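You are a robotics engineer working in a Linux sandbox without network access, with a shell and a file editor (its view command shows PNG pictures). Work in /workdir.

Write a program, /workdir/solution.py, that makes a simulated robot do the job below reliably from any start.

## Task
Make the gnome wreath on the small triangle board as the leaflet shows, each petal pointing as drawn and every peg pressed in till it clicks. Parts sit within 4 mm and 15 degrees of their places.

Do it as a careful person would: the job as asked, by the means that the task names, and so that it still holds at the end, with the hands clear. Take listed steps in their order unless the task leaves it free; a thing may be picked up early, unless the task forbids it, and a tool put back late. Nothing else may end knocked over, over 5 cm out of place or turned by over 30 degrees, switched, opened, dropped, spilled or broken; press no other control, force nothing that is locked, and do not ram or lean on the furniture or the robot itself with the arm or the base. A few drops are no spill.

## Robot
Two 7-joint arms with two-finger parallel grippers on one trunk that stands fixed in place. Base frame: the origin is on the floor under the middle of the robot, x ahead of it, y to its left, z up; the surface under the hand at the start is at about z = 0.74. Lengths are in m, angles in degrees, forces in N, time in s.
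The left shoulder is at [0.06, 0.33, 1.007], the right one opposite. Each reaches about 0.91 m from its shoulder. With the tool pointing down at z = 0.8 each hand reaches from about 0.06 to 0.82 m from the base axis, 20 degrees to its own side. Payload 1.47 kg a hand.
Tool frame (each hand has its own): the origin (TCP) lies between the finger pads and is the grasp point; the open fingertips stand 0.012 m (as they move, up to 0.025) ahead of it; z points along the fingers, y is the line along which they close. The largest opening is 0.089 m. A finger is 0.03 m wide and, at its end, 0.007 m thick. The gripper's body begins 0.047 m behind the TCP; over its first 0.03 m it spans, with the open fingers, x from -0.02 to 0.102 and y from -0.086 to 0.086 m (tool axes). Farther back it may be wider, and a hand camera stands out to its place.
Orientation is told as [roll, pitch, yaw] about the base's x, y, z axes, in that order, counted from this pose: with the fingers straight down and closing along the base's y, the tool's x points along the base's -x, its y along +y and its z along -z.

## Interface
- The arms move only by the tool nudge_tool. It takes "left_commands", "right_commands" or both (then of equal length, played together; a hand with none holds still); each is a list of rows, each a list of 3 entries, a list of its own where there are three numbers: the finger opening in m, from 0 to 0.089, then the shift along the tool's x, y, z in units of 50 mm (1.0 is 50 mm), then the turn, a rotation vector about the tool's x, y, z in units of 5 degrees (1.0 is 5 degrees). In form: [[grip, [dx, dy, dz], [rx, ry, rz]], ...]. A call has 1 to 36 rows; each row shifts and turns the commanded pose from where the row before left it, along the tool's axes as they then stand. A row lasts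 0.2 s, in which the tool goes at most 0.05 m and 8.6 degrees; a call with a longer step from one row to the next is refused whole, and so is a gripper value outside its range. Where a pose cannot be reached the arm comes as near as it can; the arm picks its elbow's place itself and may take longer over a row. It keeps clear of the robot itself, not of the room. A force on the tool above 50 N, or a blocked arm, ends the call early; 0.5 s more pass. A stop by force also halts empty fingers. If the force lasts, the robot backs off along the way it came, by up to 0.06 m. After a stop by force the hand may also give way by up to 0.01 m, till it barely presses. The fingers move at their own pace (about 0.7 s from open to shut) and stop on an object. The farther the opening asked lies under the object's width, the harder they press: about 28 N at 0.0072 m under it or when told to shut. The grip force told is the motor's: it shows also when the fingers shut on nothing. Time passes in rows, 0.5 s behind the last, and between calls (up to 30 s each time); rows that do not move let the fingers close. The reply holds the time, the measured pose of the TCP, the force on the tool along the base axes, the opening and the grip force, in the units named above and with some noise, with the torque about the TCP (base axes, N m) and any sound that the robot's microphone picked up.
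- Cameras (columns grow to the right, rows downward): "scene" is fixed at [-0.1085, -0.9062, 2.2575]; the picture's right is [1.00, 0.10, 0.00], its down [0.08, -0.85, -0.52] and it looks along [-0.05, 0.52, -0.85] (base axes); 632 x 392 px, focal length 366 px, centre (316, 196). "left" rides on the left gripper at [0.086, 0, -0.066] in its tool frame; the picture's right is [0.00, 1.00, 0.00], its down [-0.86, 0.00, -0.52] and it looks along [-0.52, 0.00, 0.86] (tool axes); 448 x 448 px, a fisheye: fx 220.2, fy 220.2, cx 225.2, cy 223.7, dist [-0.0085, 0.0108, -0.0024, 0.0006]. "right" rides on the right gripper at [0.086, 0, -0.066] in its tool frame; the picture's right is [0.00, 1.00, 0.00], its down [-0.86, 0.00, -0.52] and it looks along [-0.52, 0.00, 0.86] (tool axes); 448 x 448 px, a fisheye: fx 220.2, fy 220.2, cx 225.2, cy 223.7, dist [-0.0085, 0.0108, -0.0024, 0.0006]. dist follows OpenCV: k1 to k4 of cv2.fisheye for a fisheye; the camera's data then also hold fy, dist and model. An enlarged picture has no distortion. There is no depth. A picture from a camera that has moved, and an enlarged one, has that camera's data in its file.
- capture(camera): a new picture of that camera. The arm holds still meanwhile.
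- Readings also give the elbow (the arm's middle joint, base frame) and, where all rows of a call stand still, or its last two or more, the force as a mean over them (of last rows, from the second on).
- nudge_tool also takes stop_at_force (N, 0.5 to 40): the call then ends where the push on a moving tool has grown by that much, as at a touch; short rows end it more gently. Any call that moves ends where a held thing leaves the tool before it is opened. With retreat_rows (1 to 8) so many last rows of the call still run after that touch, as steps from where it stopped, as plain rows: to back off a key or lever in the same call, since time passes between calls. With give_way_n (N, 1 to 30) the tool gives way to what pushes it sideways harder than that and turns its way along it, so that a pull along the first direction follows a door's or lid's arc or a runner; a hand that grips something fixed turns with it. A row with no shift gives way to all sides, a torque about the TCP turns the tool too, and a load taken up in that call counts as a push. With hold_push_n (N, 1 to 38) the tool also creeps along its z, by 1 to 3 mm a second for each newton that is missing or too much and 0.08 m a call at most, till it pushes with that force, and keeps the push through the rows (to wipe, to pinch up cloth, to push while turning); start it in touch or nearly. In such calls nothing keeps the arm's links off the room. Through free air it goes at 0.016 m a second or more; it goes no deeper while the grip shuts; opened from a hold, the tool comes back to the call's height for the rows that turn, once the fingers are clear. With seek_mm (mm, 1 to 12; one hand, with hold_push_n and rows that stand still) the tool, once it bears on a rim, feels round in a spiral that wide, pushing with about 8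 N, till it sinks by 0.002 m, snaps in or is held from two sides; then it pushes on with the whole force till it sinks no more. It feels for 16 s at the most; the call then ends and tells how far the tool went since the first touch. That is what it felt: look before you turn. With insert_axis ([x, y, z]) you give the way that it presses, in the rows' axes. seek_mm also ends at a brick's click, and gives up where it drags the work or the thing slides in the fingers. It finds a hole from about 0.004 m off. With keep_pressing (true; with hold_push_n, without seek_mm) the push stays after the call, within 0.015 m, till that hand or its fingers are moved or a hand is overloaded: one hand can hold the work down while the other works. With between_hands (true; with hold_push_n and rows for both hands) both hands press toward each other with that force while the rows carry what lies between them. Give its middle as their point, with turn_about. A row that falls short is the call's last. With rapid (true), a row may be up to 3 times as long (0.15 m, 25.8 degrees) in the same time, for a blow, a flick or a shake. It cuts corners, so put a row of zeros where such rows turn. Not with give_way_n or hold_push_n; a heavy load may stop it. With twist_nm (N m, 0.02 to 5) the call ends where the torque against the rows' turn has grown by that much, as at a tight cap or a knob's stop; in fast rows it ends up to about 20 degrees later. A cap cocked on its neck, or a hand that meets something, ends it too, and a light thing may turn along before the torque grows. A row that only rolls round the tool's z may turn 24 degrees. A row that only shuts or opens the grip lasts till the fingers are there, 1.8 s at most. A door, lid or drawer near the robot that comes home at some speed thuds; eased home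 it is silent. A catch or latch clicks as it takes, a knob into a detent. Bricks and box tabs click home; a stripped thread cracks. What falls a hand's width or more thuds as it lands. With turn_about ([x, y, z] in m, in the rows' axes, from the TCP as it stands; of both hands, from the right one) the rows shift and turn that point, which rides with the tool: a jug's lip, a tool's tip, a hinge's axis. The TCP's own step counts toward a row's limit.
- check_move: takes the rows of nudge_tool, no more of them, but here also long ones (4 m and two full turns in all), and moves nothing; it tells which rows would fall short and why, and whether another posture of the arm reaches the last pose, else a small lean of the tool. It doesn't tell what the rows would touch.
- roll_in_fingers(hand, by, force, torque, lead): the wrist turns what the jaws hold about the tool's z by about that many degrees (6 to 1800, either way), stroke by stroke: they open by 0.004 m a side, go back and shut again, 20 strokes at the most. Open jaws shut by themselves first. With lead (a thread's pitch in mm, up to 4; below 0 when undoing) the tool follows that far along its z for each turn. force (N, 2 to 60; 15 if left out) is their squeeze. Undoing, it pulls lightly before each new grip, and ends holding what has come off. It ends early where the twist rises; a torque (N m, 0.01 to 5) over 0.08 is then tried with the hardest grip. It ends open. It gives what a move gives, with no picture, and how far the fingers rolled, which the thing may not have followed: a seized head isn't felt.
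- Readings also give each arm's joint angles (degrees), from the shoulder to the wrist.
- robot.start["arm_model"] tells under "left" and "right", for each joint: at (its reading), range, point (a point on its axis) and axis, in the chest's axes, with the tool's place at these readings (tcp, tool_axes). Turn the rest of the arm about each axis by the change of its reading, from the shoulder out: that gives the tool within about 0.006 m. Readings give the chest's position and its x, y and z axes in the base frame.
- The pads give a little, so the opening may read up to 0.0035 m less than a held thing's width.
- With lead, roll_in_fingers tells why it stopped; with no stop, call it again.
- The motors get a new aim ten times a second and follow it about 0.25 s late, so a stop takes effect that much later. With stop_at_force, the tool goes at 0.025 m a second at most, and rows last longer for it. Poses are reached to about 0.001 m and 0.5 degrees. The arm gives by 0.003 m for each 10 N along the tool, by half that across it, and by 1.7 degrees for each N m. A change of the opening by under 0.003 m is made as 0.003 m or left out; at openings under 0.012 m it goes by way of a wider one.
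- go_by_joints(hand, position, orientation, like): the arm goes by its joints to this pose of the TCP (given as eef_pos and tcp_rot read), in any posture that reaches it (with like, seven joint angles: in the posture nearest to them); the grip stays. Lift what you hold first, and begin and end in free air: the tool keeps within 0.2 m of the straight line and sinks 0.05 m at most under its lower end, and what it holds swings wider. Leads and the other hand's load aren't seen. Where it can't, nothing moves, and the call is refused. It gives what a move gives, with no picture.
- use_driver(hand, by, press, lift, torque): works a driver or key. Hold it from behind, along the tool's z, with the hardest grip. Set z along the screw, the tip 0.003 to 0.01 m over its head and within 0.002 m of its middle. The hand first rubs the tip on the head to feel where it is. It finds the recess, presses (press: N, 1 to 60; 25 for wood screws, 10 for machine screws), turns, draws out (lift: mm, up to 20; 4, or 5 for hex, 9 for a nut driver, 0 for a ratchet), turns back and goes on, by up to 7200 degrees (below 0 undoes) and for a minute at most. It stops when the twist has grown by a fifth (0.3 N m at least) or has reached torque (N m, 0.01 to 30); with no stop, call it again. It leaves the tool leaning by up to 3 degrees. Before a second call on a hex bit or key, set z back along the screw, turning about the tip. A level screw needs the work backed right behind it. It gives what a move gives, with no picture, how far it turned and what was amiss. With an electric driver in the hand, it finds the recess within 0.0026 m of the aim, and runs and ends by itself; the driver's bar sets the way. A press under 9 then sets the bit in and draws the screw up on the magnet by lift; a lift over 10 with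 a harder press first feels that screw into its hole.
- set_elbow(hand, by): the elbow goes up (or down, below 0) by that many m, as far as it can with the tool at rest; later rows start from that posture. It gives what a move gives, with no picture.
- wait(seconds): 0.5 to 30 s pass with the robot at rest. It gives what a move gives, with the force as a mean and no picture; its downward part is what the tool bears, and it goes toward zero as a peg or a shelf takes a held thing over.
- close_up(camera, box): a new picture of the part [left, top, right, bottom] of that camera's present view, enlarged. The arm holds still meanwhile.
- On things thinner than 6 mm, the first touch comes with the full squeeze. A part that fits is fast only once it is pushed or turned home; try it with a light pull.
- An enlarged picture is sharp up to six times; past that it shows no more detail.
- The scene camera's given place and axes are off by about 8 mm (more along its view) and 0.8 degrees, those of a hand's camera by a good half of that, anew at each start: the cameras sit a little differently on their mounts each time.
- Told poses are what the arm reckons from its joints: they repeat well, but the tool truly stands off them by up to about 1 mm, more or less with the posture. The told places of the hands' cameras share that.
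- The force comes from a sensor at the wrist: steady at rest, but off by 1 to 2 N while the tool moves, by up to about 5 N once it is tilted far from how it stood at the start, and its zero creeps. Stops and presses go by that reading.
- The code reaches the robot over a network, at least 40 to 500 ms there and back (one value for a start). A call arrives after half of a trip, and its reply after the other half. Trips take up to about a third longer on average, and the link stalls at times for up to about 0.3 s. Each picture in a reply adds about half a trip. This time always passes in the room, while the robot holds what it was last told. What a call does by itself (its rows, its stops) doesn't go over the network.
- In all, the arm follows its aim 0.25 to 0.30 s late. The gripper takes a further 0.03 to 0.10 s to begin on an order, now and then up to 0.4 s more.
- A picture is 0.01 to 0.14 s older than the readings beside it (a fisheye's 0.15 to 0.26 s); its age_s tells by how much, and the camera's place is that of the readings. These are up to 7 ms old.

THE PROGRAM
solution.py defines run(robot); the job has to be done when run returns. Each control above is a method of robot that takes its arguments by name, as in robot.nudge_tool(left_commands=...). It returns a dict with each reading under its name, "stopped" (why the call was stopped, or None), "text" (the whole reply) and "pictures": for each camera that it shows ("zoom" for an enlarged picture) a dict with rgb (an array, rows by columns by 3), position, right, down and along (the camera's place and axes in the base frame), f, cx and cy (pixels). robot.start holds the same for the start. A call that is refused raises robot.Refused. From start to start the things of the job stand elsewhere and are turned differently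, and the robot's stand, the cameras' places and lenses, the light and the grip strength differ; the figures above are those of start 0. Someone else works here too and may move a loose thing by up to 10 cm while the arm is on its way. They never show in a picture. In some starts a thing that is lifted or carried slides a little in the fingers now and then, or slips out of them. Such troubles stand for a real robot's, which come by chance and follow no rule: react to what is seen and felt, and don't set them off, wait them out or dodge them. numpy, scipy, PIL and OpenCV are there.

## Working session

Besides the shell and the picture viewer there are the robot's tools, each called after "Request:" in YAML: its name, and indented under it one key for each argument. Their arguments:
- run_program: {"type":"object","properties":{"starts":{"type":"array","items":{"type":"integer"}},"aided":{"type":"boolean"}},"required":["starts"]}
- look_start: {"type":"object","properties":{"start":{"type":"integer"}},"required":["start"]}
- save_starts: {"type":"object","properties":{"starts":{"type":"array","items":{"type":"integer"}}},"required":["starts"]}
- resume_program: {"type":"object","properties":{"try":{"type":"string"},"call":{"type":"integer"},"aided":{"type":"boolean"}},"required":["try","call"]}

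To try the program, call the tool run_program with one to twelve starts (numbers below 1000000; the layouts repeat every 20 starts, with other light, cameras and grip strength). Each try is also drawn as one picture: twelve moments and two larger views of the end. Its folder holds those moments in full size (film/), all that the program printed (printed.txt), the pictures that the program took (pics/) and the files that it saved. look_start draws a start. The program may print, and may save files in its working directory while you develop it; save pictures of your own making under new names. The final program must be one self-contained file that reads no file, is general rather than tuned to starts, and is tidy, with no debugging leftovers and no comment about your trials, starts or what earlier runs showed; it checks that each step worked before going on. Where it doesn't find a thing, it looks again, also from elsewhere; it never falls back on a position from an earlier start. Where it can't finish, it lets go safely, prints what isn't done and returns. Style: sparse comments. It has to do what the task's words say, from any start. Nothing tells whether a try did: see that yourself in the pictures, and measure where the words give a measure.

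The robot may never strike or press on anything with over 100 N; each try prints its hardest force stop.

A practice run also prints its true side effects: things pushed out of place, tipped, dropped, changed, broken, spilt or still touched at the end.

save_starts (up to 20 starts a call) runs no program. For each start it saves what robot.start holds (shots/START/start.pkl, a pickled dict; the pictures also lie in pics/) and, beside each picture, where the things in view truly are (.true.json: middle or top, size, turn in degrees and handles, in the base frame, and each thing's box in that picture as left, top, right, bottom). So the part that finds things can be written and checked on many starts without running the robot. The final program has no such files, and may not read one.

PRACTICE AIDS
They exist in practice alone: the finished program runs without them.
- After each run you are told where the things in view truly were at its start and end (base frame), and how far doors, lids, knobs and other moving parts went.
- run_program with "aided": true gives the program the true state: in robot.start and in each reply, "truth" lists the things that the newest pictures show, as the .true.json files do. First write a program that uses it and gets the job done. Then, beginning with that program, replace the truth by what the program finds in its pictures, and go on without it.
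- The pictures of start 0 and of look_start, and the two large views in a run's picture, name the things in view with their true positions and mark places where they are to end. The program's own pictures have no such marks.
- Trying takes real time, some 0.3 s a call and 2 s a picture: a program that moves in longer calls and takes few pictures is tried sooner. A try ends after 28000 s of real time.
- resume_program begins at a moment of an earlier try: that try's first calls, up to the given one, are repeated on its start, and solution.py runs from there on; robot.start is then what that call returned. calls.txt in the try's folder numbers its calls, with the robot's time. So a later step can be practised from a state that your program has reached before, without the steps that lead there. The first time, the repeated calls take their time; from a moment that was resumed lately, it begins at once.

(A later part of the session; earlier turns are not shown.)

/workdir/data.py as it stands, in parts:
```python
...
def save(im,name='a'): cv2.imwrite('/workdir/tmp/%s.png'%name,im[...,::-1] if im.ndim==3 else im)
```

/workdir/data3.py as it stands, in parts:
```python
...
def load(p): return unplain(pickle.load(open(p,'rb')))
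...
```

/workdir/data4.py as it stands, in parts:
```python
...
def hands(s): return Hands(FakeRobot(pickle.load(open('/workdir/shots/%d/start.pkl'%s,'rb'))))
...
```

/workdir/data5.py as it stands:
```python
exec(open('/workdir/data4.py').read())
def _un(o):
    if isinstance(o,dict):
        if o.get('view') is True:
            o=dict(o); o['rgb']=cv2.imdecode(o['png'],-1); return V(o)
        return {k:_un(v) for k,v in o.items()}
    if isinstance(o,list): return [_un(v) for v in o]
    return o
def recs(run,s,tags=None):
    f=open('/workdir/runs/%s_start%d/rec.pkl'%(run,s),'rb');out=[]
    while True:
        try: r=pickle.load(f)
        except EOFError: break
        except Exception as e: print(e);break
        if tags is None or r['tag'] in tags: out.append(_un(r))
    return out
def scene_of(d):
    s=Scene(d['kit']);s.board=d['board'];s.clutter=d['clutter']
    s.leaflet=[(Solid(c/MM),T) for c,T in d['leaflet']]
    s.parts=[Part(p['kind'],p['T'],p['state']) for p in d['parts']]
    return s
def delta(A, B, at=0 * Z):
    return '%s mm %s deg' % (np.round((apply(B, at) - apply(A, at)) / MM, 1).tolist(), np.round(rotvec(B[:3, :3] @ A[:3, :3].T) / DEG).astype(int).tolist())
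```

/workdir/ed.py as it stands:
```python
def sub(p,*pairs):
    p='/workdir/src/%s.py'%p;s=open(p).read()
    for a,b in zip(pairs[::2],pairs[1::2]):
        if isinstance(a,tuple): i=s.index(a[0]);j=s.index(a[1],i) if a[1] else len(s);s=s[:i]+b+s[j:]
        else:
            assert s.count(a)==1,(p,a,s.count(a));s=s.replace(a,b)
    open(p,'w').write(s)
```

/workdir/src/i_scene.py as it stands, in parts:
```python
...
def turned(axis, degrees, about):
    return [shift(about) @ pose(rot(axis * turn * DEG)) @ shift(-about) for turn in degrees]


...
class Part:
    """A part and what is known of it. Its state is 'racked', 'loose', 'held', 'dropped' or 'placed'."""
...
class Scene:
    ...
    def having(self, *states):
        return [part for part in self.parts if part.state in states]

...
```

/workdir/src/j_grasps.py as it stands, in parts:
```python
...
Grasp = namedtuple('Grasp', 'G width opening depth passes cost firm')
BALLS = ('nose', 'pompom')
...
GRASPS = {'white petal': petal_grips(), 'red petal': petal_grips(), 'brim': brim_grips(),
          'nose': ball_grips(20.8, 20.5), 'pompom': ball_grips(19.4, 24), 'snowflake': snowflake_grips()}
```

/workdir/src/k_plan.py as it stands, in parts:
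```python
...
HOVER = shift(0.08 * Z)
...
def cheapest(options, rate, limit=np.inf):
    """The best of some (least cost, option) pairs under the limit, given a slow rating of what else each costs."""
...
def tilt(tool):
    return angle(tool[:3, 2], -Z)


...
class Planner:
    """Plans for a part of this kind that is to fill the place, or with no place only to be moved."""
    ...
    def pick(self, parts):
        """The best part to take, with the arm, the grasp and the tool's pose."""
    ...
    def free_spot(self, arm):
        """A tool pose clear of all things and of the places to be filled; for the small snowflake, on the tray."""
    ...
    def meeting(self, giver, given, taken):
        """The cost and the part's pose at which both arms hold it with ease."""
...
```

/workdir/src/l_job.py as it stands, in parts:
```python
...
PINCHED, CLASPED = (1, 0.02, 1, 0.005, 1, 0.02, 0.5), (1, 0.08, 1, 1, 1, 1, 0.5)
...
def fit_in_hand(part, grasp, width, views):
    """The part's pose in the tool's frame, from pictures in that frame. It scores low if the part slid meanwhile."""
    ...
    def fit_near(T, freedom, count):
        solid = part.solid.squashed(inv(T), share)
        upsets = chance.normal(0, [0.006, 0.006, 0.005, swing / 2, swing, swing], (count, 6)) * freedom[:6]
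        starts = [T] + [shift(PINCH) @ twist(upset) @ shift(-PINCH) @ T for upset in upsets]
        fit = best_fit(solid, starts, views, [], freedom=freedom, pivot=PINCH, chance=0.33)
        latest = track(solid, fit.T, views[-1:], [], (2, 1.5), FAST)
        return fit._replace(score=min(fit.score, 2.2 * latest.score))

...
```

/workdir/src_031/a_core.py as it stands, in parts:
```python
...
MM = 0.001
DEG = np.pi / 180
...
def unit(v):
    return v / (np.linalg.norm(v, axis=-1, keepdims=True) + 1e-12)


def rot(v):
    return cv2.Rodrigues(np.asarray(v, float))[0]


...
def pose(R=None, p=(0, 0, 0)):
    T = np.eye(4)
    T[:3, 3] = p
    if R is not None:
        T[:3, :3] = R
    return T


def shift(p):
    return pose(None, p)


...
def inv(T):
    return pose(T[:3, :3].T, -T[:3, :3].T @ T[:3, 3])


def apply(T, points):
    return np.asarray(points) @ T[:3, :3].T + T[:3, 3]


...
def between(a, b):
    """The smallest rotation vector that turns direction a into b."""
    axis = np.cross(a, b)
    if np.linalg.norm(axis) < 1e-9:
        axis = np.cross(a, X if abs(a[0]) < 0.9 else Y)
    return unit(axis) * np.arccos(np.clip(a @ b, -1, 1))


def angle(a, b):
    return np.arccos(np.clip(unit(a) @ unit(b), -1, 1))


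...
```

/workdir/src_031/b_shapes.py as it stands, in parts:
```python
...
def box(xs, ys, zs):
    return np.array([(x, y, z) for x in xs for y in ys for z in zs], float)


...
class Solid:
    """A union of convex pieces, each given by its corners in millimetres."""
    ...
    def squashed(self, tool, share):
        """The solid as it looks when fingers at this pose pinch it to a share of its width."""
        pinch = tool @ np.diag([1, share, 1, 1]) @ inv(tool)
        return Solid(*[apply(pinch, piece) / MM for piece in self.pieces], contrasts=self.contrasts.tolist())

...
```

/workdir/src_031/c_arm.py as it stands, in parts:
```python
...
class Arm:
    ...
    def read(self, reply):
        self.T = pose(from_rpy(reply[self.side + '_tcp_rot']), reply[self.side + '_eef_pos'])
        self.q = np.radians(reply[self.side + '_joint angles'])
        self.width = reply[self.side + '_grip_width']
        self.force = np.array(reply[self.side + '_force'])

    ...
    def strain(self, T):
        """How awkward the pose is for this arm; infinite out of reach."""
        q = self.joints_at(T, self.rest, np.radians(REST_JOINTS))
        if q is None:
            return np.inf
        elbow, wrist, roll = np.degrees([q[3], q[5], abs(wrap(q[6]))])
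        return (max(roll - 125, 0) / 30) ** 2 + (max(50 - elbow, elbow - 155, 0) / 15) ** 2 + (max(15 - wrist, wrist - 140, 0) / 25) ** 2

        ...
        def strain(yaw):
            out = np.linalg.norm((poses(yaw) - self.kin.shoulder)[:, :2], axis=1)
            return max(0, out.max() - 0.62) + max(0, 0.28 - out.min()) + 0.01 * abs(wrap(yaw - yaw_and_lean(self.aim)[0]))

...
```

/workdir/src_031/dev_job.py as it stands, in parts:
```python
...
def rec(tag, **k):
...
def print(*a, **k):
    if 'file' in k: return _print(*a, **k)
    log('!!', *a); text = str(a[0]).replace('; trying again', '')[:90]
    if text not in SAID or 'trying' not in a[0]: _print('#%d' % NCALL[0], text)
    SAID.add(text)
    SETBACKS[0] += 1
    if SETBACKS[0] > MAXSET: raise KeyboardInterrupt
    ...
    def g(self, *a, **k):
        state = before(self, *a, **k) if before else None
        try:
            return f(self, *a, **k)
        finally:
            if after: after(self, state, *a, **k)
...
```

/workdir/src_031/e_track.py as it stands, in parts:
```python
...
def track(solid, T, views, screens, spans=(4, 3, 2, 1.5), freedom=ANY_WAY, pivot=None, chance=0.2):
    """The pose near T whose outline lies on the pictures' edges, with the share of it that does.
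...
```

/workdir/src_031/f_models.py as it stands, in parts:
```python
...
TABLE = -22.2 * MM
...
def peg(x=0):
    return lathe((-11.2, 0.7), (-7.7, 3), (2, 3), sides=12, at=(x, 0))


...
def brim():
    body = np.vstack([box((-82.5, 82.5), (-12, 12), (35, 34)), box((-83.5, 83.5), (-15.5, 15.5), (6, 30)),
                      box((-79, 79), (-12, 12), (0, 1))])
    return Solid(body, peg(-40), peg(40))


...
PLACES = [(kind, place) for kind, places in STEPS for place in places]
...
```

```bash
cd /workdir; cat fin.py
```

```text
# fin.py run start... : one final view per start
exec(open('data5.py').read())
import sys
ims=[]
for s in sys.argv[2:]:
    f=open('runs/%s_start%s/rec.pkl'%(sys.argv[1],s),'rb');R=None
    while True:
        try: r=pickle.load(f)
        except Exception: break
        if r['tag']=='final': R=r
    if R is None: print(s,'no final');continue
    r=_un(R);sc=scene_of(r['scene']);vs=r['views'];out=[]
    for p in sc.having('placed'):
        if 'petal' in p.kind: continue
        fit=track(p.solid,p.T,vs,sc.things(p.middle,.1,p),(4,3,2,1.5),(1,1,1,.05,.05,1,0))
        d=apply(fit.T,p.solid.middle)-p.middle
        out.append('%s %.2f xy%.1f z%+.1f'%(p.kind[:4],fit.score,np.linalg.norm(d[:2])/MM,d[2]/MM))
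    print(s,' | '.join(out))
    v=min(vs,key=lambda v:np.linalg.norm(v.eye-apply(sc.board,[0,0.05,0])))
    xs,ys=np.meshgrid(np.arange(-.14,.14,.001),np.arange(.25,-.26,-.001))
    im=v.sample(v.rgb,apply(sc.board,np.dstack([xs,ys,0*xs+.02])))
    cv2.putText(im,s,(5,25),0,.8,(255,255,0),2);ims.append(im)
while len(ims)%5 and len(ims)>5: ims.append(ims[0]*0)
cv2.imwrite('tmp/a.png',np.vstack([np.hstack(ims[k:k+5]) for k in range(0,len(ims),5)])[...,::-1])
```

```bash
cd /workdir; python3 -c "
from PIL import Image
ims=[Image.open('runs/034_start72/film/'+n) for n in ('06_1377s.png','07_1890s.png','08_2628s.png','11_4353s.png')]
print(ims[0].size)
w,h=ims[0].size
m=Image.new('RGB',(2*w,2*h))
for k,i in enumerate(ims): m.paste(i,((k%2)*w,(k//2)*h))
m.save('tmp/a.png')"
```

```text
(640, 400)
```

View /workdir/tmp/a.png

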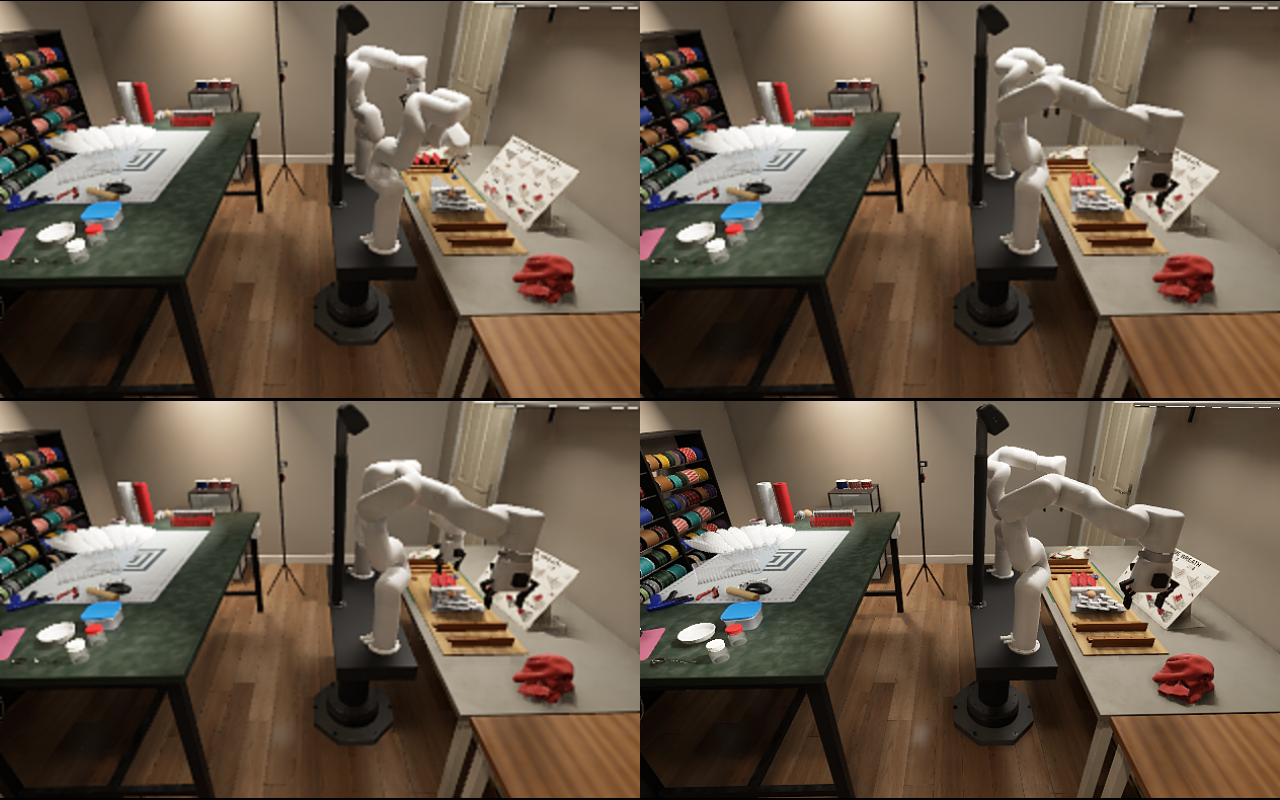

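```bash
cd /workdir; ls runs/034_start72/pics | wc -l; ls runs/034_start72/pics | tail -5;  ls runs/034_start72/pics | head; sed -n 874,890p runs/034_start72/calls.txt | cut -c1-200; cat t36.py
```

```text
1132
992_zoom.png
997_zoom.json
997_zoom.png
999_zoom.json
999_zoom.png
000_left.json
000_left.png
000_right.json
000_right.png
000_scene.json
000_scene.png
005_zoom.json
005_zoom.png
008_zoom.json
008_zoom.png
874 1831.4 s nudge_tool
875 1833.3 s nudge_tool
876 1834.9 s nudge_tool
877 1837.6 s nudge_tool
878 1838.9 s nudge_tool
879 1839.1 s close_up
880 1842.1 s nudge_tool
881 1842.3 s close_up
882 1845.3 s nudge_tool
883 1845.5 s close_up
884 1848.5 s nudge_tool
885 1848.7 s close_up
886 1851.7 s nudge_tool
887 1851.9 s close_up
888 1856.0 s nudge_tool
889 1859.5 s nudge_tool
890 1859.7 s close_up
exec(open('data5.py').read())
import sys
# usage: run start tag:call[:n] ...   draws views with all parts
run,s=sys.argv[1],int(sys.argv[2]);want=[a.split(':') for a in sys.argv[3:]]
f=open('runs/%s_start%d/rec.pkl'%(run,s),'rb');ims=[]
while True:
    try: r=pickle.load(f)
    except Exception: break
    for w in want:
        if r['tag']==w[0] and r['call']==int(w[1]):
            r=_un(r)
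            if r['tag']=='inspect':
                ims+=[draw(v,[(SOLIDS[r['kind']],r['fit'])],1) for v in r['views']];break
            sc=scene_of(r['scene']);items=[(p.solid,p.T,(0,255,0) if p.state=='loose' else (0,160,255)) for p in sc.parts if p.state not in('held','dropped')]
            vs=r['views'] if len(w)<3 else [r['views'][int(k)] for k in w[2].split(',')]
            ims+=[draw(v,items,1,sp=3) for v in vs];break
n=min(len(ims),int(__import__('os').environ.get('N',5)))
cv2.imwrite('tmp/a.png',grid(ims,n,min(1500//n,450))[...,::-1])
```

```bash
cd /workdir; python3 -c "
from PIL import Image
ims=[Image.open('runs/034_start72/pics/%d_zoom.png'%n).resize((420,420)) for n in (879,881,883,885,887,857+1)]
m=Image.new('RGB',(1260,840))
for k,i in enumerate(ims): m.paste(i,((k%3)*420,(k//3)*420))
m.save('tmp/a.png')"
```

```text
Traceback (most recent call last):
  File "<string>", line 3, in <module>
    ims=[Image.open('runs/034_start72/pics/%d_zoom.png'%n).resize((420,420)) for n in (879,881,883,885,887,857+1)]
         ~~~~~~~~~~^^^^^^^^^^^^^^^^^^^^^^^^^^^^^^^^^^^^^^^
FileNotFoundError: [Errno 2] No such file or directory: 'runs/034_start72/pics/879_zoom.png'
```

View /workdir/tmp/a.png

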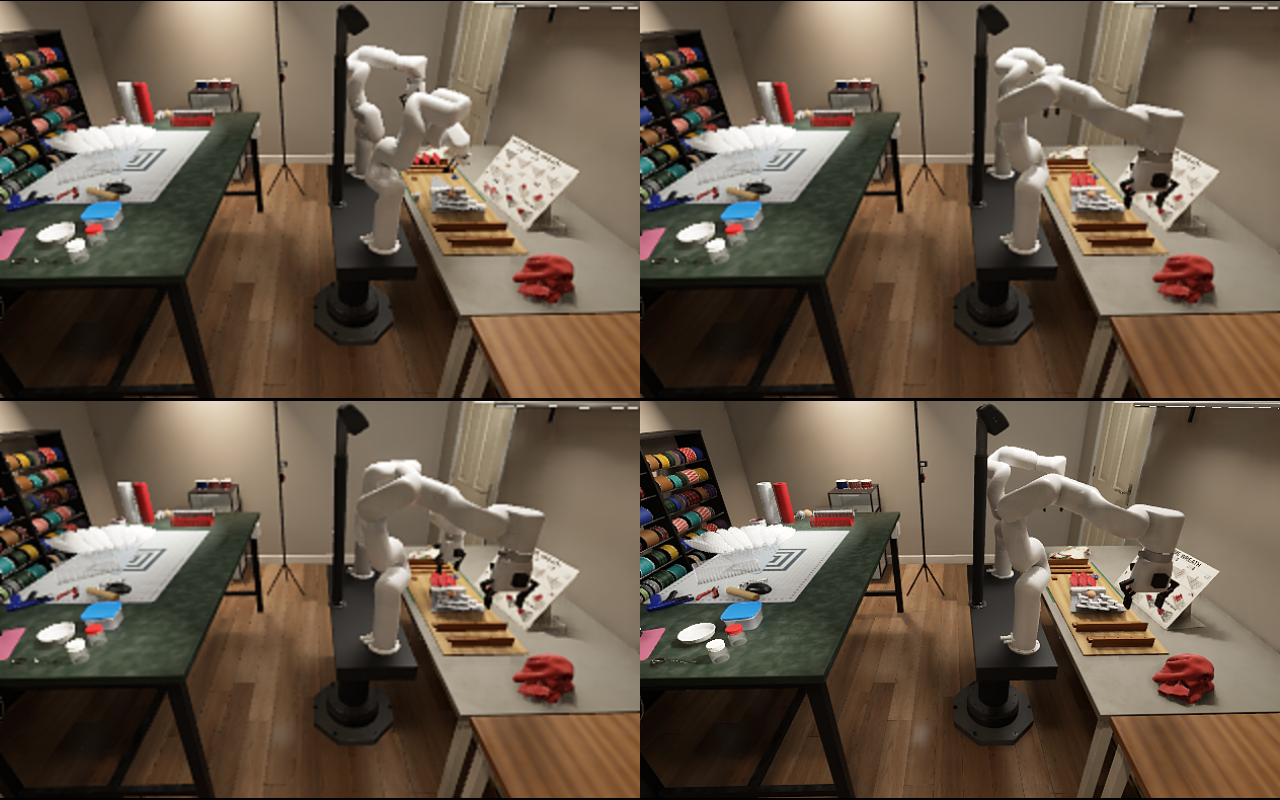

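```bash
cd /workdir; export OMP_NUM_THREADS=1 OPENBLAS_NUM_THREADS=1; N=3 timeout 200 python3 t36.py 034 72 lookfor:887 examine:867:0
```

```text
(no output)
```

View /workdir/tmp/a.png

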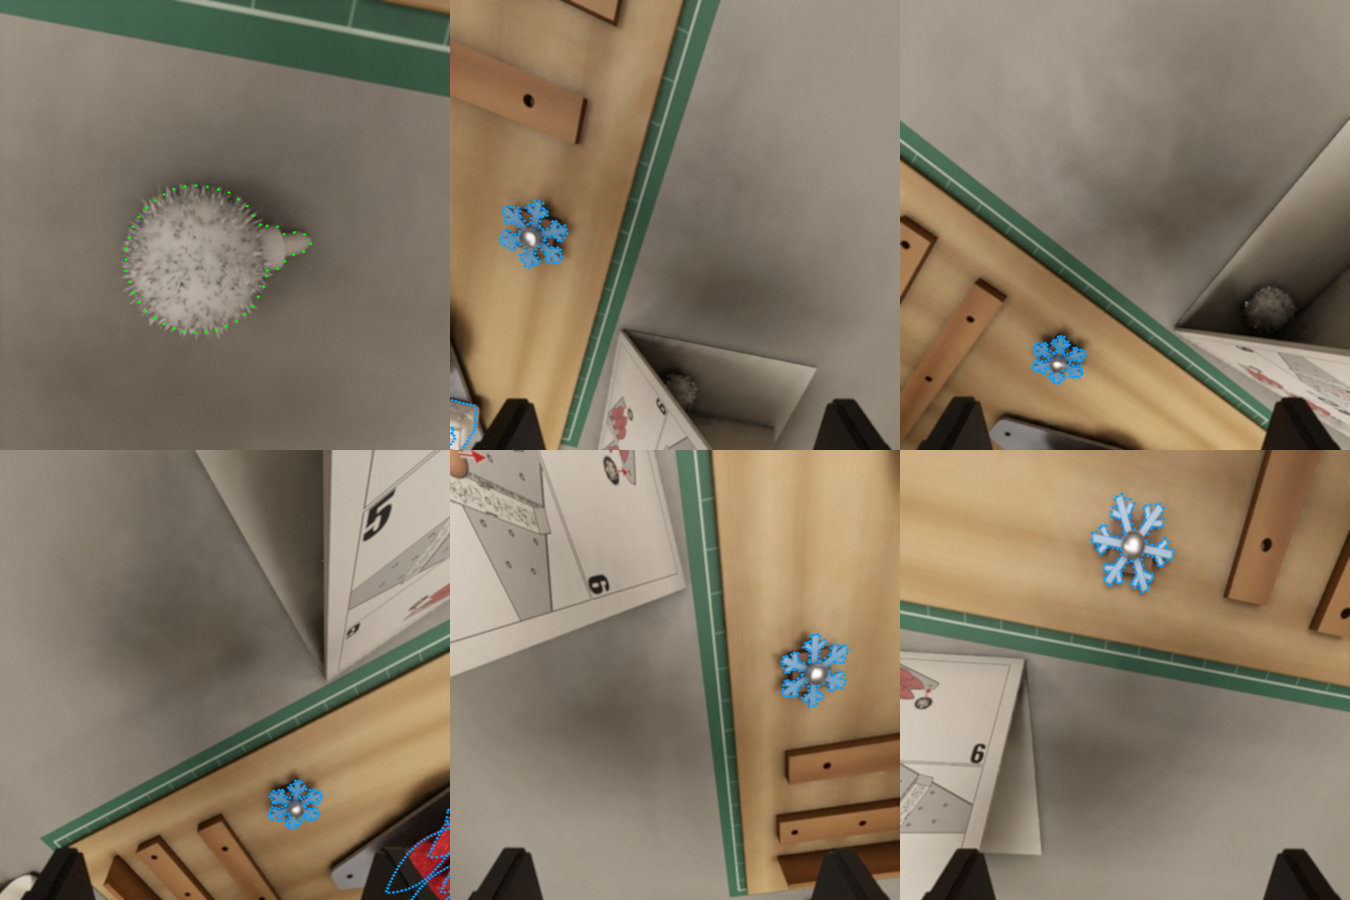

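```bash
cd /workdir; export OMP_NUM_THREADS=1 OPENBLAS_NUM_THREADS=1; cp -r src src_034
python3 - <<'E'
from ed import sub
sub('l_job', """    fit = fit_near(inv(grasp.G), PINCHED, 50)
""", """    def peg_merit(T):
        body, pegs = (solid.squashed(inv(T), share) for solid in (BRIM_BODY, BRIM_PEGS))
        return np.nan_to_num(track(pegs, T, views, [(body, T)], (3, 2, 1.5), SHIFTING, chance=0.33).merit, neginf=0)

    # Only its pegs tell which way up a brim is.
    if part.kind == 'brim' and not part.from_rack:
        fits = [fit_near(inv(grasp.G) @ roll, PINCHED, 30) for roll in BRIM_ROLLS]
        pegs = np.array([peg_merit(fit.T) for fit in fits])
        k = np.argmax(pegs + [fit.merit / 10 for fit in fits] + [1, 0, 0, 0])
        return fits[k]._replace(score=fits[k].score + max(pegs[k], 0) / 40)
    fit = fit_near(inv(grasp.G), PINCHED, 50)
""", """FAST = (0.02, 0.02, 0.02, 0.005, 0.005, 0.005, 0.5)
""", """FAST, SHIFTING = (0.02, 0.02, 0.02, 0.005, 0.005, 0.005, 0.5), (1, 1, 1, 0.005, 0.005, 0.005, 0.5)
""")
sub('f_models', ("def brim():", "SOLIDS = {"), """BRIM = (np.vstack([box((-82.5, 82.5), (-12, 12), (35, 34)), box((-83.5, 83.5), (-15.5, 15.5), (6, 30)),
                   box((-79, 79), (-12, 12), (0, 1))]), peg(-40), peg(40))
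BRIM_BODY, BRIM_PEGS = Solid(BRIM[0]), Solid(*BRIM[1:])

""", "'brim': brim(),", "'brim': Solid(*BRIM),")
sub('i_scene', """def look_alikes(kind):""", """BRIM_ROLLS = turned(X, range(0, 360, 90), Z * 0.0175)


def look_alikes(kind):""", """        return [shift(X * along) @ roll for roll in turned(X, range(0, 360, 90), Z * 0.0175)
                for along in (0, -0.008, 0.008)]""", """        return [shift(X * along) @ roll for roll in BRIM_ROLLS for along in (0, -0.008, 0.008)]""")
E
cat data4.py | head -20
cat > t60.py <<'E'
exec(open('data5.py').read())
exec(open('src/l_job.py').read())
import sys
R=pickle.load(open('tmp/brims.pkl','rb'))
TR={645:'D',755:'D',810:'D',933:'D',973:'D',1047:'D',1082:'D',1158:'D',1400:'D',1120:'U',1271:'U',1308:'U',1350:'U',1364:'U',1418:'U',1462:'U'}
def nm(T):
    z=T[:3,2];return 'D' if z[2]<-.7 else 'U' if z[2]>.7 else 'S+' if z[1]>0 else 'S-'
print(len(R))
for r in R[int(sys.argv[1])::2]:
    r=_un(r);g=Grasp(**r['grasp']);p=Part('brim',np.eye(4),'held')
    f=fit_in_hand(p,g,r['width'],r['views'])
    print(r['run'][:3],r['run'][-2:],r['call'],'true',TR.get(r['call'],'S') if r['run'][-2:]=='61' else '?','exp',nm(inv(g.G)),'old',nm(r['fit']),'new',nm(f.T),'%.2f'%f.score,'w%.0f'%(r['width']/MM),flush=True)
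E
(timeout 550 python3 t60.py 0 > tmp/o0.txt 2>&1 & timeout 550 python3 t60.py 1 > tmp/o1.txt 2>&1; wait); sort tmp/o0.txt tmp/o1.txt | sort -k1,1 -k2,2 -k3,3n
```

```text
from data import *
import time
exec(open('/workdir/data3.py').read().replace("'i_scene',","'i_scene','j_grasps','k_plan',"))
class FakeRobot:
    def __init__(s,start): s.start=start
def hands(s): return Hands(FakeRobot(pickle.load(open('/workdir/shots/%d/start.pkl'%s,'rb'))))
def gname(g): return 'p%d w%d/%d at%s z%s'%(g.passes,g.width*1000,g.opening*1000,np.round((g.G[:3,3]+g.G[:3,2]*fingertip(g.width))*1000).astype(int).tolist(),np.round(g.G[:3,2],1).tolist())
               ~~~~~^^^^^^^^^^^^^^
               ~~~~~^^^^^^^^^^^^^^
    r=_un(r);g=Grasp(**r['grasp']);p=Part('brim',np.eye(4),'held')
    r=_un(r);g=Grasp(**r['grasp']);p=Part('brim',np.eye(4),'held')
  File "/workdir/t60.py", line 10, in <module>
  File "/workdir/t60.py", line 10, in <module>
028 41 367 true ? exp U old S+ new S+ 0.62 w20
028 41 385 true ? exp D old D new D 0.72 w20
034 61 627 true S exp S+ old S+ new S+ 0.62 w20
034 61 645 true D exp D old S- new D 0.59 w19
034 61 664 true S exp D old S- new S+ 0.62 w20
034 61 733 true S exp S- old S- new S- 0.49 w20
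034 61 755 true D exp D old S+ new D 0.46 w19
034 61 810 true D exp D old S- new D 0.62 w19
034 61 828 true S exp D old D new S+ 0.49 w22
034 61 914 true S exp U old S- new U 0.45 w20
034 61 933 true D exp D old S+ new D 0.55 w19
034 61 954 true S exp D old S+ new S+ 0.44 w20
034 61 973 true D exp D old S- new D 0.56 w19
034 61 991 true S exp D old D new U 0.55 w22
034 61 1030 true S exp U old S+ new S+ 0.58 w20
034 61 1047 true D exp D old S- new D 0.59 w19
034 61 1065 true S exp D old S+ new S+ 0.56 w21
034 61 1082 true D exp D old S- new D 0.57 w19
034 61 1099 true S exp D old S- new S+ 0.36 w20
034 61 1120 true U exp D old S- new U 0.55 w19
034 61 1138 true S exp D old S- new S+ 0.59 w20
034 61 1158 true D exp D old S- new D 0.58 w19
034 61 1177 true S exp D old D new U 0.49 w22
034 61 1218 true S exp S- old S+ new S- 0.42 w20
034 61 1253 true S exp S+ old S+ new S+ 0.50 w20
034 61 1271 true U exp U old S- new U 0.74 w19
034 61 1290 true S exp D old S+ new S+ 0.52 w20
034 61 1308 true U exp U old S- new U 0.74 w19
034 61 1350 true U exp U old S+ new U 0.74 w19
034 61 1364 true U exp S+ old S+ new U 0.62 w19
034 61 1383 true S exp D old S+ new S- 0.44 w20
034 61 1400 true D exp U old U new D 0.99 w19
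034 61 1418 true U exp D old S- new U 0.50 w19
034 61 1440 true S exp U old S- new S+ 0.58 w20
034 61 1462 true U exp D old S+ new U 0.64 w19
034 61 1480 true S exp U old S+ new S- 0.53 w20
96
96
Traceback (most recent call last):
Traceback (most recent call last):
TypeError: Grasp.__new__() missing 1 required positional argument: 'depth'
TypeError: Grasp.__new__() missing 1 required positional argument: 'depth'
```

```bash
cd /workdir; export OMP_NUM_THREADS=1 OPENBLAS_NUM_THREADS=1
sed -i "s/g=Grasp(\*\*r\['grasp'\])/g=Grasp(**{'depth':.007,'firm':True,**r['grasp']})/; s/^for r in R\[/R=[r for r in R if r['run']!='034_start61' and r['run']!='028_start41']\nfor r in R[/" t60.py
(timeout 550 python3 t60.py 0 > tmp/o0.txt 2>&1 & timeout 550 python3 t60.py 1 > tmp/o1.txt 2>&1; wait); sort tmp/o0.txt tmp/o1.txt | sort -k1,1 -k2,2 -k3,3n | cut -d' ' -f1-3,6- | paste - - 
```

```text
024 21 359 exp S+ old S+ new S+ 0.59 w20	024 21 376 exp D old D new D 0.75 w19
024 38 703 exp D old D new D 0.83 w19	024 38 717 exp D old D new D 0.73 w32
024 38 731 exp D old D new D 0.56 w32	024 38 746 exp D old D new D 0.74 w32
024 38 760 exp D old S+ new S- 0.74 w32	024 38 776 exp S+ old S+ new S- 0.62 w32
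024 38 792 exp S+ old S+ new S- 0.61 w32	024 38 808 exp S+ old S+ new S- 0.57 w32
024 38 824 exp S+ old S+ new S- 0.60 w32	024 38 840 exp S+ old S+ new S- 0.60 w32
024 38 856 exp S+ old S+ new S- 0.61 w32	024 38 876 exp U old S- new S- 0.42 w35
024 38 897 exp U old U new U 0.77 w32	024 38 914 exp D old D new D 0.74 w32
024 38 933 exp D old S+ new D 0.67 w32	024 38 949 exp S+ old S+ new D 0.67 w32
024 38 965 exp S+ old S+ new D 0.67 w32	024 38 982 exp S- old S- new U 0.70 w32
024 38 1004 exp D old S+ new S- 0.47 w34	024 38 1023 exp S- old S- new S+ 0.48 w34
024 38 1047 exp D old S+ new U 0.43 w32	024 38 1064 exp S- old U new D 0.56 w32
024 38 1081 exp D old S+ new U 0.42 w32	024 38 1098 exp S- old D new D 0.75 w32
024 38 1115 exp S- old S+ new S- 0.43 w34	024 38 1135 exp S- old S- new S+ 0.47 w34
024 38 1158 exp D old S+ new U 0.44 w32	024 38 1175 exp S- old U new D 0.69 w32
024 38 1192 exp D old S+ new U 0.44 w32	024 38 1210 exp S- old D new D 0.69 w32
024 38 1227 exp S- old S+ new S- 0.41 w34	024 38 1280 exp U old S- new S- 0.44 w20
024 38 1299 exp U old U new U 0.79 w20	024 38 1316 exp D old D new D 0.61 w19
024 38 1332 exp D old D new D 0.63 w32	024 38 1348 exp D old D new D 0.69 w32
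024 38 1365 exp D old D new D 0.74 w32	024 38 1422 exp S+ old S+ new S+ 0.48 w20
024 38 1455 exp S- old S- new S- 0.59 w20	024 38 1487 exp S+ old S+ new S+ 0.57 w20
024 38 1519 exp U old S- new S+ 0.62 w20	024 38 1551 exp S+ old S+ new S+ 0.59 w20
024 38 1568 exp D old S- new D 0.42 w20	024 38 1585 exp D old S+ new U 0.44 w21
031 60 468 exp D old D new D 0.83 w19	031 62 455 exp D old D new D 0.79 w19
031 63 451 exp D old D new D 0.90 w19	031 65 430 exp D old D new D 0.74 w19
031 66 422 exp D old D new D 0.84 w19	031 67 524 exp D old D new D 0.77 w20
031 68 451 exp D old D new D 0.79 w19	034 71 457 exp D old D new D 0.83 w19
034 72 540 exp D old D new D 0.74 w24	034 73 480 exp D old D new D 0.79 w19
034 74 639 exp D old D new D 0.88 w19	034 75 486 exp D old D new D 0.81 w19
034 76 449 exp D old D new D 0.86 w18	034 79 408 exp D old D new D 0.89 w19
96	96
```

```bash
cd /workdir; export OMP_NUM_THREADS=1 OPENBLAS_NUM_THREADS=1
python3 - <<'E'
from ed import sub
sub('k_plan', """places to be filled; for the small snowflake, on the tray.""", """places to be filled. Small parts stay on the tray.""",
"""        if self.kind != 'snowflake':
""", """        if self.kind not in (*BALLS, 'snowflake'):
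""",
("""        tools = [pose(R, apply(scene.kit""", """    def meeting("""), """        tools = [(2 * (x < 0), pose(R, apply(scene.kit, [x, y, TABLE]) + 0.025 * Z)) for x, y in spots]
        return cheapest([(near_edge + 100 * max(0.1 - taken.query(tool[:2, 3])[0], 0), tool) for near_edge, tool in tools],
                        lambda tool, limit: (arm.strain(HOVER @ tool), tool))[1]

""")
E
cat > t61.py <<'E'
exec(open('data5.py').read())
import sys
def boards(run,s):
    f=open('/workdir/runs/%s_start%d/rec.pkl'%(run,s),'rb');out={}
    while True:
        try: r=pickle.load(f)
        except Exception: break
        if r['tag']=='board':
            for k in BALLS:
                if np.allclose(r['place'],dict(PLACES)[k]): out[k]=r['scene']
    return out
H=hands(1000)
for s in sys.argv[1:]:
    for kind,d in boards('034',int(s)).items():
        for side in ('left','right'):
          for pitch,flip in ((90,0),(90,1),(135,0)):
            sc=scene_of(d);arm=getattr(H,side);p=sc.having('held')[0];place=dict(PLACES)[kind]
            g=[g for g in GRASPS[kind] if abs(angle(g.G[:3,2],-Z)/DEG-pitch)<1 and abs(g.G[1,1])>.99][2*flip]
            arm.part,arm.grasp=p,g
            tool=Planner(H,sc,kind).free_spot(arm);T=tool@inv(g.G);c=p.solid.pieces[0].mean(0)
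            mid=apply(T,c);r=.0208 if kind=='nose' else .0194
            z=unit(T[:3,2]*[1,1,0]);a=np.arcsin(r/(c[2]+.011));z=z*np.cos(a)+Z*np.sin(a)
            R=rot(between(Z,z));p.T=pose(R,np.r_[mid[:2],sc.table+.009+r]-R@c);p.state='loose';arm.part=None
            cost,ch=Planner(H,sc,kind,place).pick([p])
            print(s,kind,side[0],pitch,flip,'kit%.2f'%sc.kit[0,3],apply(inv(sc.kit),mid)[:2].round(2),'%.1f'%(cost+14),ch and (ch[1].side[0],ch[2].passes,int(tilt(ch[3])/DEG)),flush=True)
E
(timeout 550 python3 t61.py 71 74 69 > tmp/o0.txt 2>&1 & timeout 550 python3 t61.py 76 79 64 > tmp/o1.txt 2>&1; wait); cat tmp/o0.txt tmp/o1.txt | paste - - 
```

```text
71 nose l 90 0 kit0.49 [0.12 0.09] 2.6 ('r', 0, 33)	71 nose l 90 1 kit0.49 [0.12 0.11] 2.4 ('l', 0, 33)
71 nose l 135 0 kit0.49 [0.12 0.09] 2.6 ('r', 0, 33)	71 nose r 90 0 kit0.49 [0.12 0.11] 2.4 ('l', 0, 33)
71 nose r 90 1 kit0.49 [-0.12  0.09] 2.7 ('r', 0, 33)	71 nose r 135 0 kit0.49 [0.12 0.11] 2.4 ('l', 0, 33)
71 pompom l 90 0 kit0.49 [0.12 0.09] 3.1 ('r', 0, 26)	71 pompom l 90 1 kit0.49 [0.12 0.11] 2.8 ('l', 0, 26)
71 pompom l 135 0 kit0.49 [0.12 0.09] 3.1 ('r', 0, 26)	71 pompom r 90 0 kit0.49 [0.12 0.11] 2.8 ('l', 0, 26)
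71 pompom r 90 1 kit0.49 [-0.12  0.12] 3.7 ('l', 0, 11)	71 pompom r 135 0 kit0.49 [0.12 0.11] 2.8 ('l', 0, 26)
74 nose l 90 0 kit0.39 [0.12 0.09] 3.3 ('r', 0, 33)	74 nose l 90 1 kit0.39 [0.12 0.11] 2.4 ('l', 0, 33)
74 nose l 135 0 kit0.39 [0.12 0.09] 3.3 ('r', 0, 33)	74 nose r 90 0 kit0.39 [0.12 0.11] 2.4 ('l', 0, 33)
74 nose r 90 1 kit0.39 [0.12 0.09] 3.3 ('r', 0, 33)	74 nose r 135 0 kit0.39 [0.12 0.11] 2.4 ('l', 0, 33)
74 pompom l 90 0 kit0.39 [0.12 0.09] 3.6 ('r', 0, 26)	74 pompom l 90 1 kit0.39 [0.12 0.11] 2.8 ('l', 0, 26)
74 pompom l 135 0 kit0.39 [0.12 0.09] 3.6 ('r', 0, 26)	74 pompom r 90 0 kit0.39 [0.12 0.11] 2.8 ('l', 0, 26)
74 pompom r 90 1 kit0.39 [0.12 0.09] 3.6 ('r', 0, 26)	74 pompom r 135 0 kit0.39 [0.12 0.11] 2.8 ('l', 0, 26)
69 nose l 90 0 kit0.39 [0.12 0.09] 2.7 ('r', 0, 33)	69 nose l 90 1 kit0.39 [0.12 0.11] 2.4 ('l', 0, 33)
69 nose l 135 0 kit0.39 [0.12 0.09] 2.7 ('r', 0, 33)	69 nose r 90 0 kit0.39 [0.12 0.11] 2.4 ('l', 0, 33)
69 nose r 90 1 kit0.39 [0.12 0.09] 2.7 ('r', 0, 33)	69 nose r 135 0 kit0.39 [0.12 0.11] 2.4 ('l', 0, 33)
69 pompom l 90 0 kit0.39 [0.12 0.09] 3.1 ('r', 0, 26)	69 pompom l 90 1 kit0.39 [0.12 0.11] 2.8 ('l', 0, 26)
69 pompom l 135 0 kit0.39 [0.12 0.09] 3.1 ('r', 0, 26)	69 pompom r 90 0 kit0.39 [0.12 0.11] 2.8 ('l', 0, 26)
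69 pompom r 90 1 kit0.39 [0.12 0.09] 3.1 ('r', 0, 26)	69 pompom r 135 0 kit0.39 [0.12 0.11] 2.8 ('l', 0, 26)
76 nose l 90 0 kit0.39 [0.12 0.06] 2.4 ('r', 0, 33)	76 nose l 90 1 kit0.39 [0.12 0.08] 2.5 ('l', 0, 33)
76 nose l 135 0 kit0.39 [0.12 0.06] 2.4 ('r', 0, 33)	76 nose r 90 0 kit0.39 [0.12 0.08] 2.5 ('l', 0, 33)
76 nose r 90 1 kit0.39 [0.12 0.06] 2.4 ('r', 0, 33)	76 nose r 135 0 kit0.39 [0.12 0.08] 2.5 ('l', 0, 33)
76 pompom l 90 0 kit0.39 [0.12 0.06] 2.8 ('r', 0, 26)	76 pompom l 90 1 kit0.39 [0.12 0.08] 3.0 ('l', 0, 26)
76 pompom l 135 0 kit0.39 [0.12 0.06] 2.8 ('r', 0, 26)	76 pompom r 90 0 kit0.39 [0.12 0.08] 3.0 ('l', 0, 26)
76 pompom r 90 1 kit0.39 [0.12 0.06] 2.8 ('r', 0, 26)	76 pompom r 135 0 kit0.39 [0.12 0.08] 3.0 ('l', 0, 26)
79 nose l 90 0 kit0.54 [0.12 0.12] 2.9 ('r', 0, 33)	79 nose l 90 1 kit0.54 [-0.12  0.08] 2.4 ('l', 0, 33)
79 nose l 135 0 kit0.54 [0.12 0.12] 2.9 ('r', 0, 33)	79 nose r 90 0 kit0.54 [0.12 0.14] 2.4 ('l', 0, 33)
79 nose r 90 1 kit0.54 [-0.12  0.06] 2.4 ('r', 0, 33)	79 nose r 135 0 kit0.54 [0.12 0.14] 2.4 ('l', 0, 33)
79 pompom l 90 0 kit0.54 [0.12 0.12] 3.6 ('l', 0, 11)	79 pompom l 90 1 kit0.54 [-0.12  0.08] 2.8 ('l', 0, 26)
79 pompom l 135 0 kit0.54 [0.12 0.12] 3.6 ('l', 0, 11)	79 pompom r 90 0 kit0.54 [0.12 0.14] 2.8 ('l', 0, 26)
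79 pompom r 90 1 kit0.54 [-0.12  0.06] 3.2 ('r', 0, 26)	79 pompom r 135 0 kit0.54 [0.12 0.14] 2.8 ('l', 0, 26)
64 nose l 90 0 kit0.39 [0.12 0.12] 2.4 ('l', 0, 33)	64 nose l 90 1 kit0.39 [0.12 0.14] 2.4 ('l', 0, 33)
64 nose l 135 0 kit0.39 [0.12 0.12] 2.4 ('l', 0, 33)	64 nose r 90 0 kit0.39 [0.12 0.14] 2.4 ('l', 0, 33)
64 nose r 90 1 kit0.39 [0.12 0.06] 2.8 ('l', 0, 33)	64 nose r 135 0 kit0.39 [0.12 0.14] 2.4 ('l', 0, 33)
64 pompom l 90 0 kit0.39 [-0.12  0.06] 3.0 ('l', 0, 26)	64 pompom l 90 1 kit0.39 [-0.12  0.14] 4.3 ('l', 0, 26)
64 pompom l 135 0 kit0.39 [-0.12  0.06] 3.0 ('l', 0, 26)	64 pompom r 90 0 kit0.39 [-0.12  0.08] 4.2 ('l', 0, 11)
64 pompom r 90 1 kit0.39 [-0.12  0.12] 4.0 ('l', 0, 11)	64 pompom r 135 0 kit0.39 [-0.12  0.08] 4.2 ('l', 0, 11)
```

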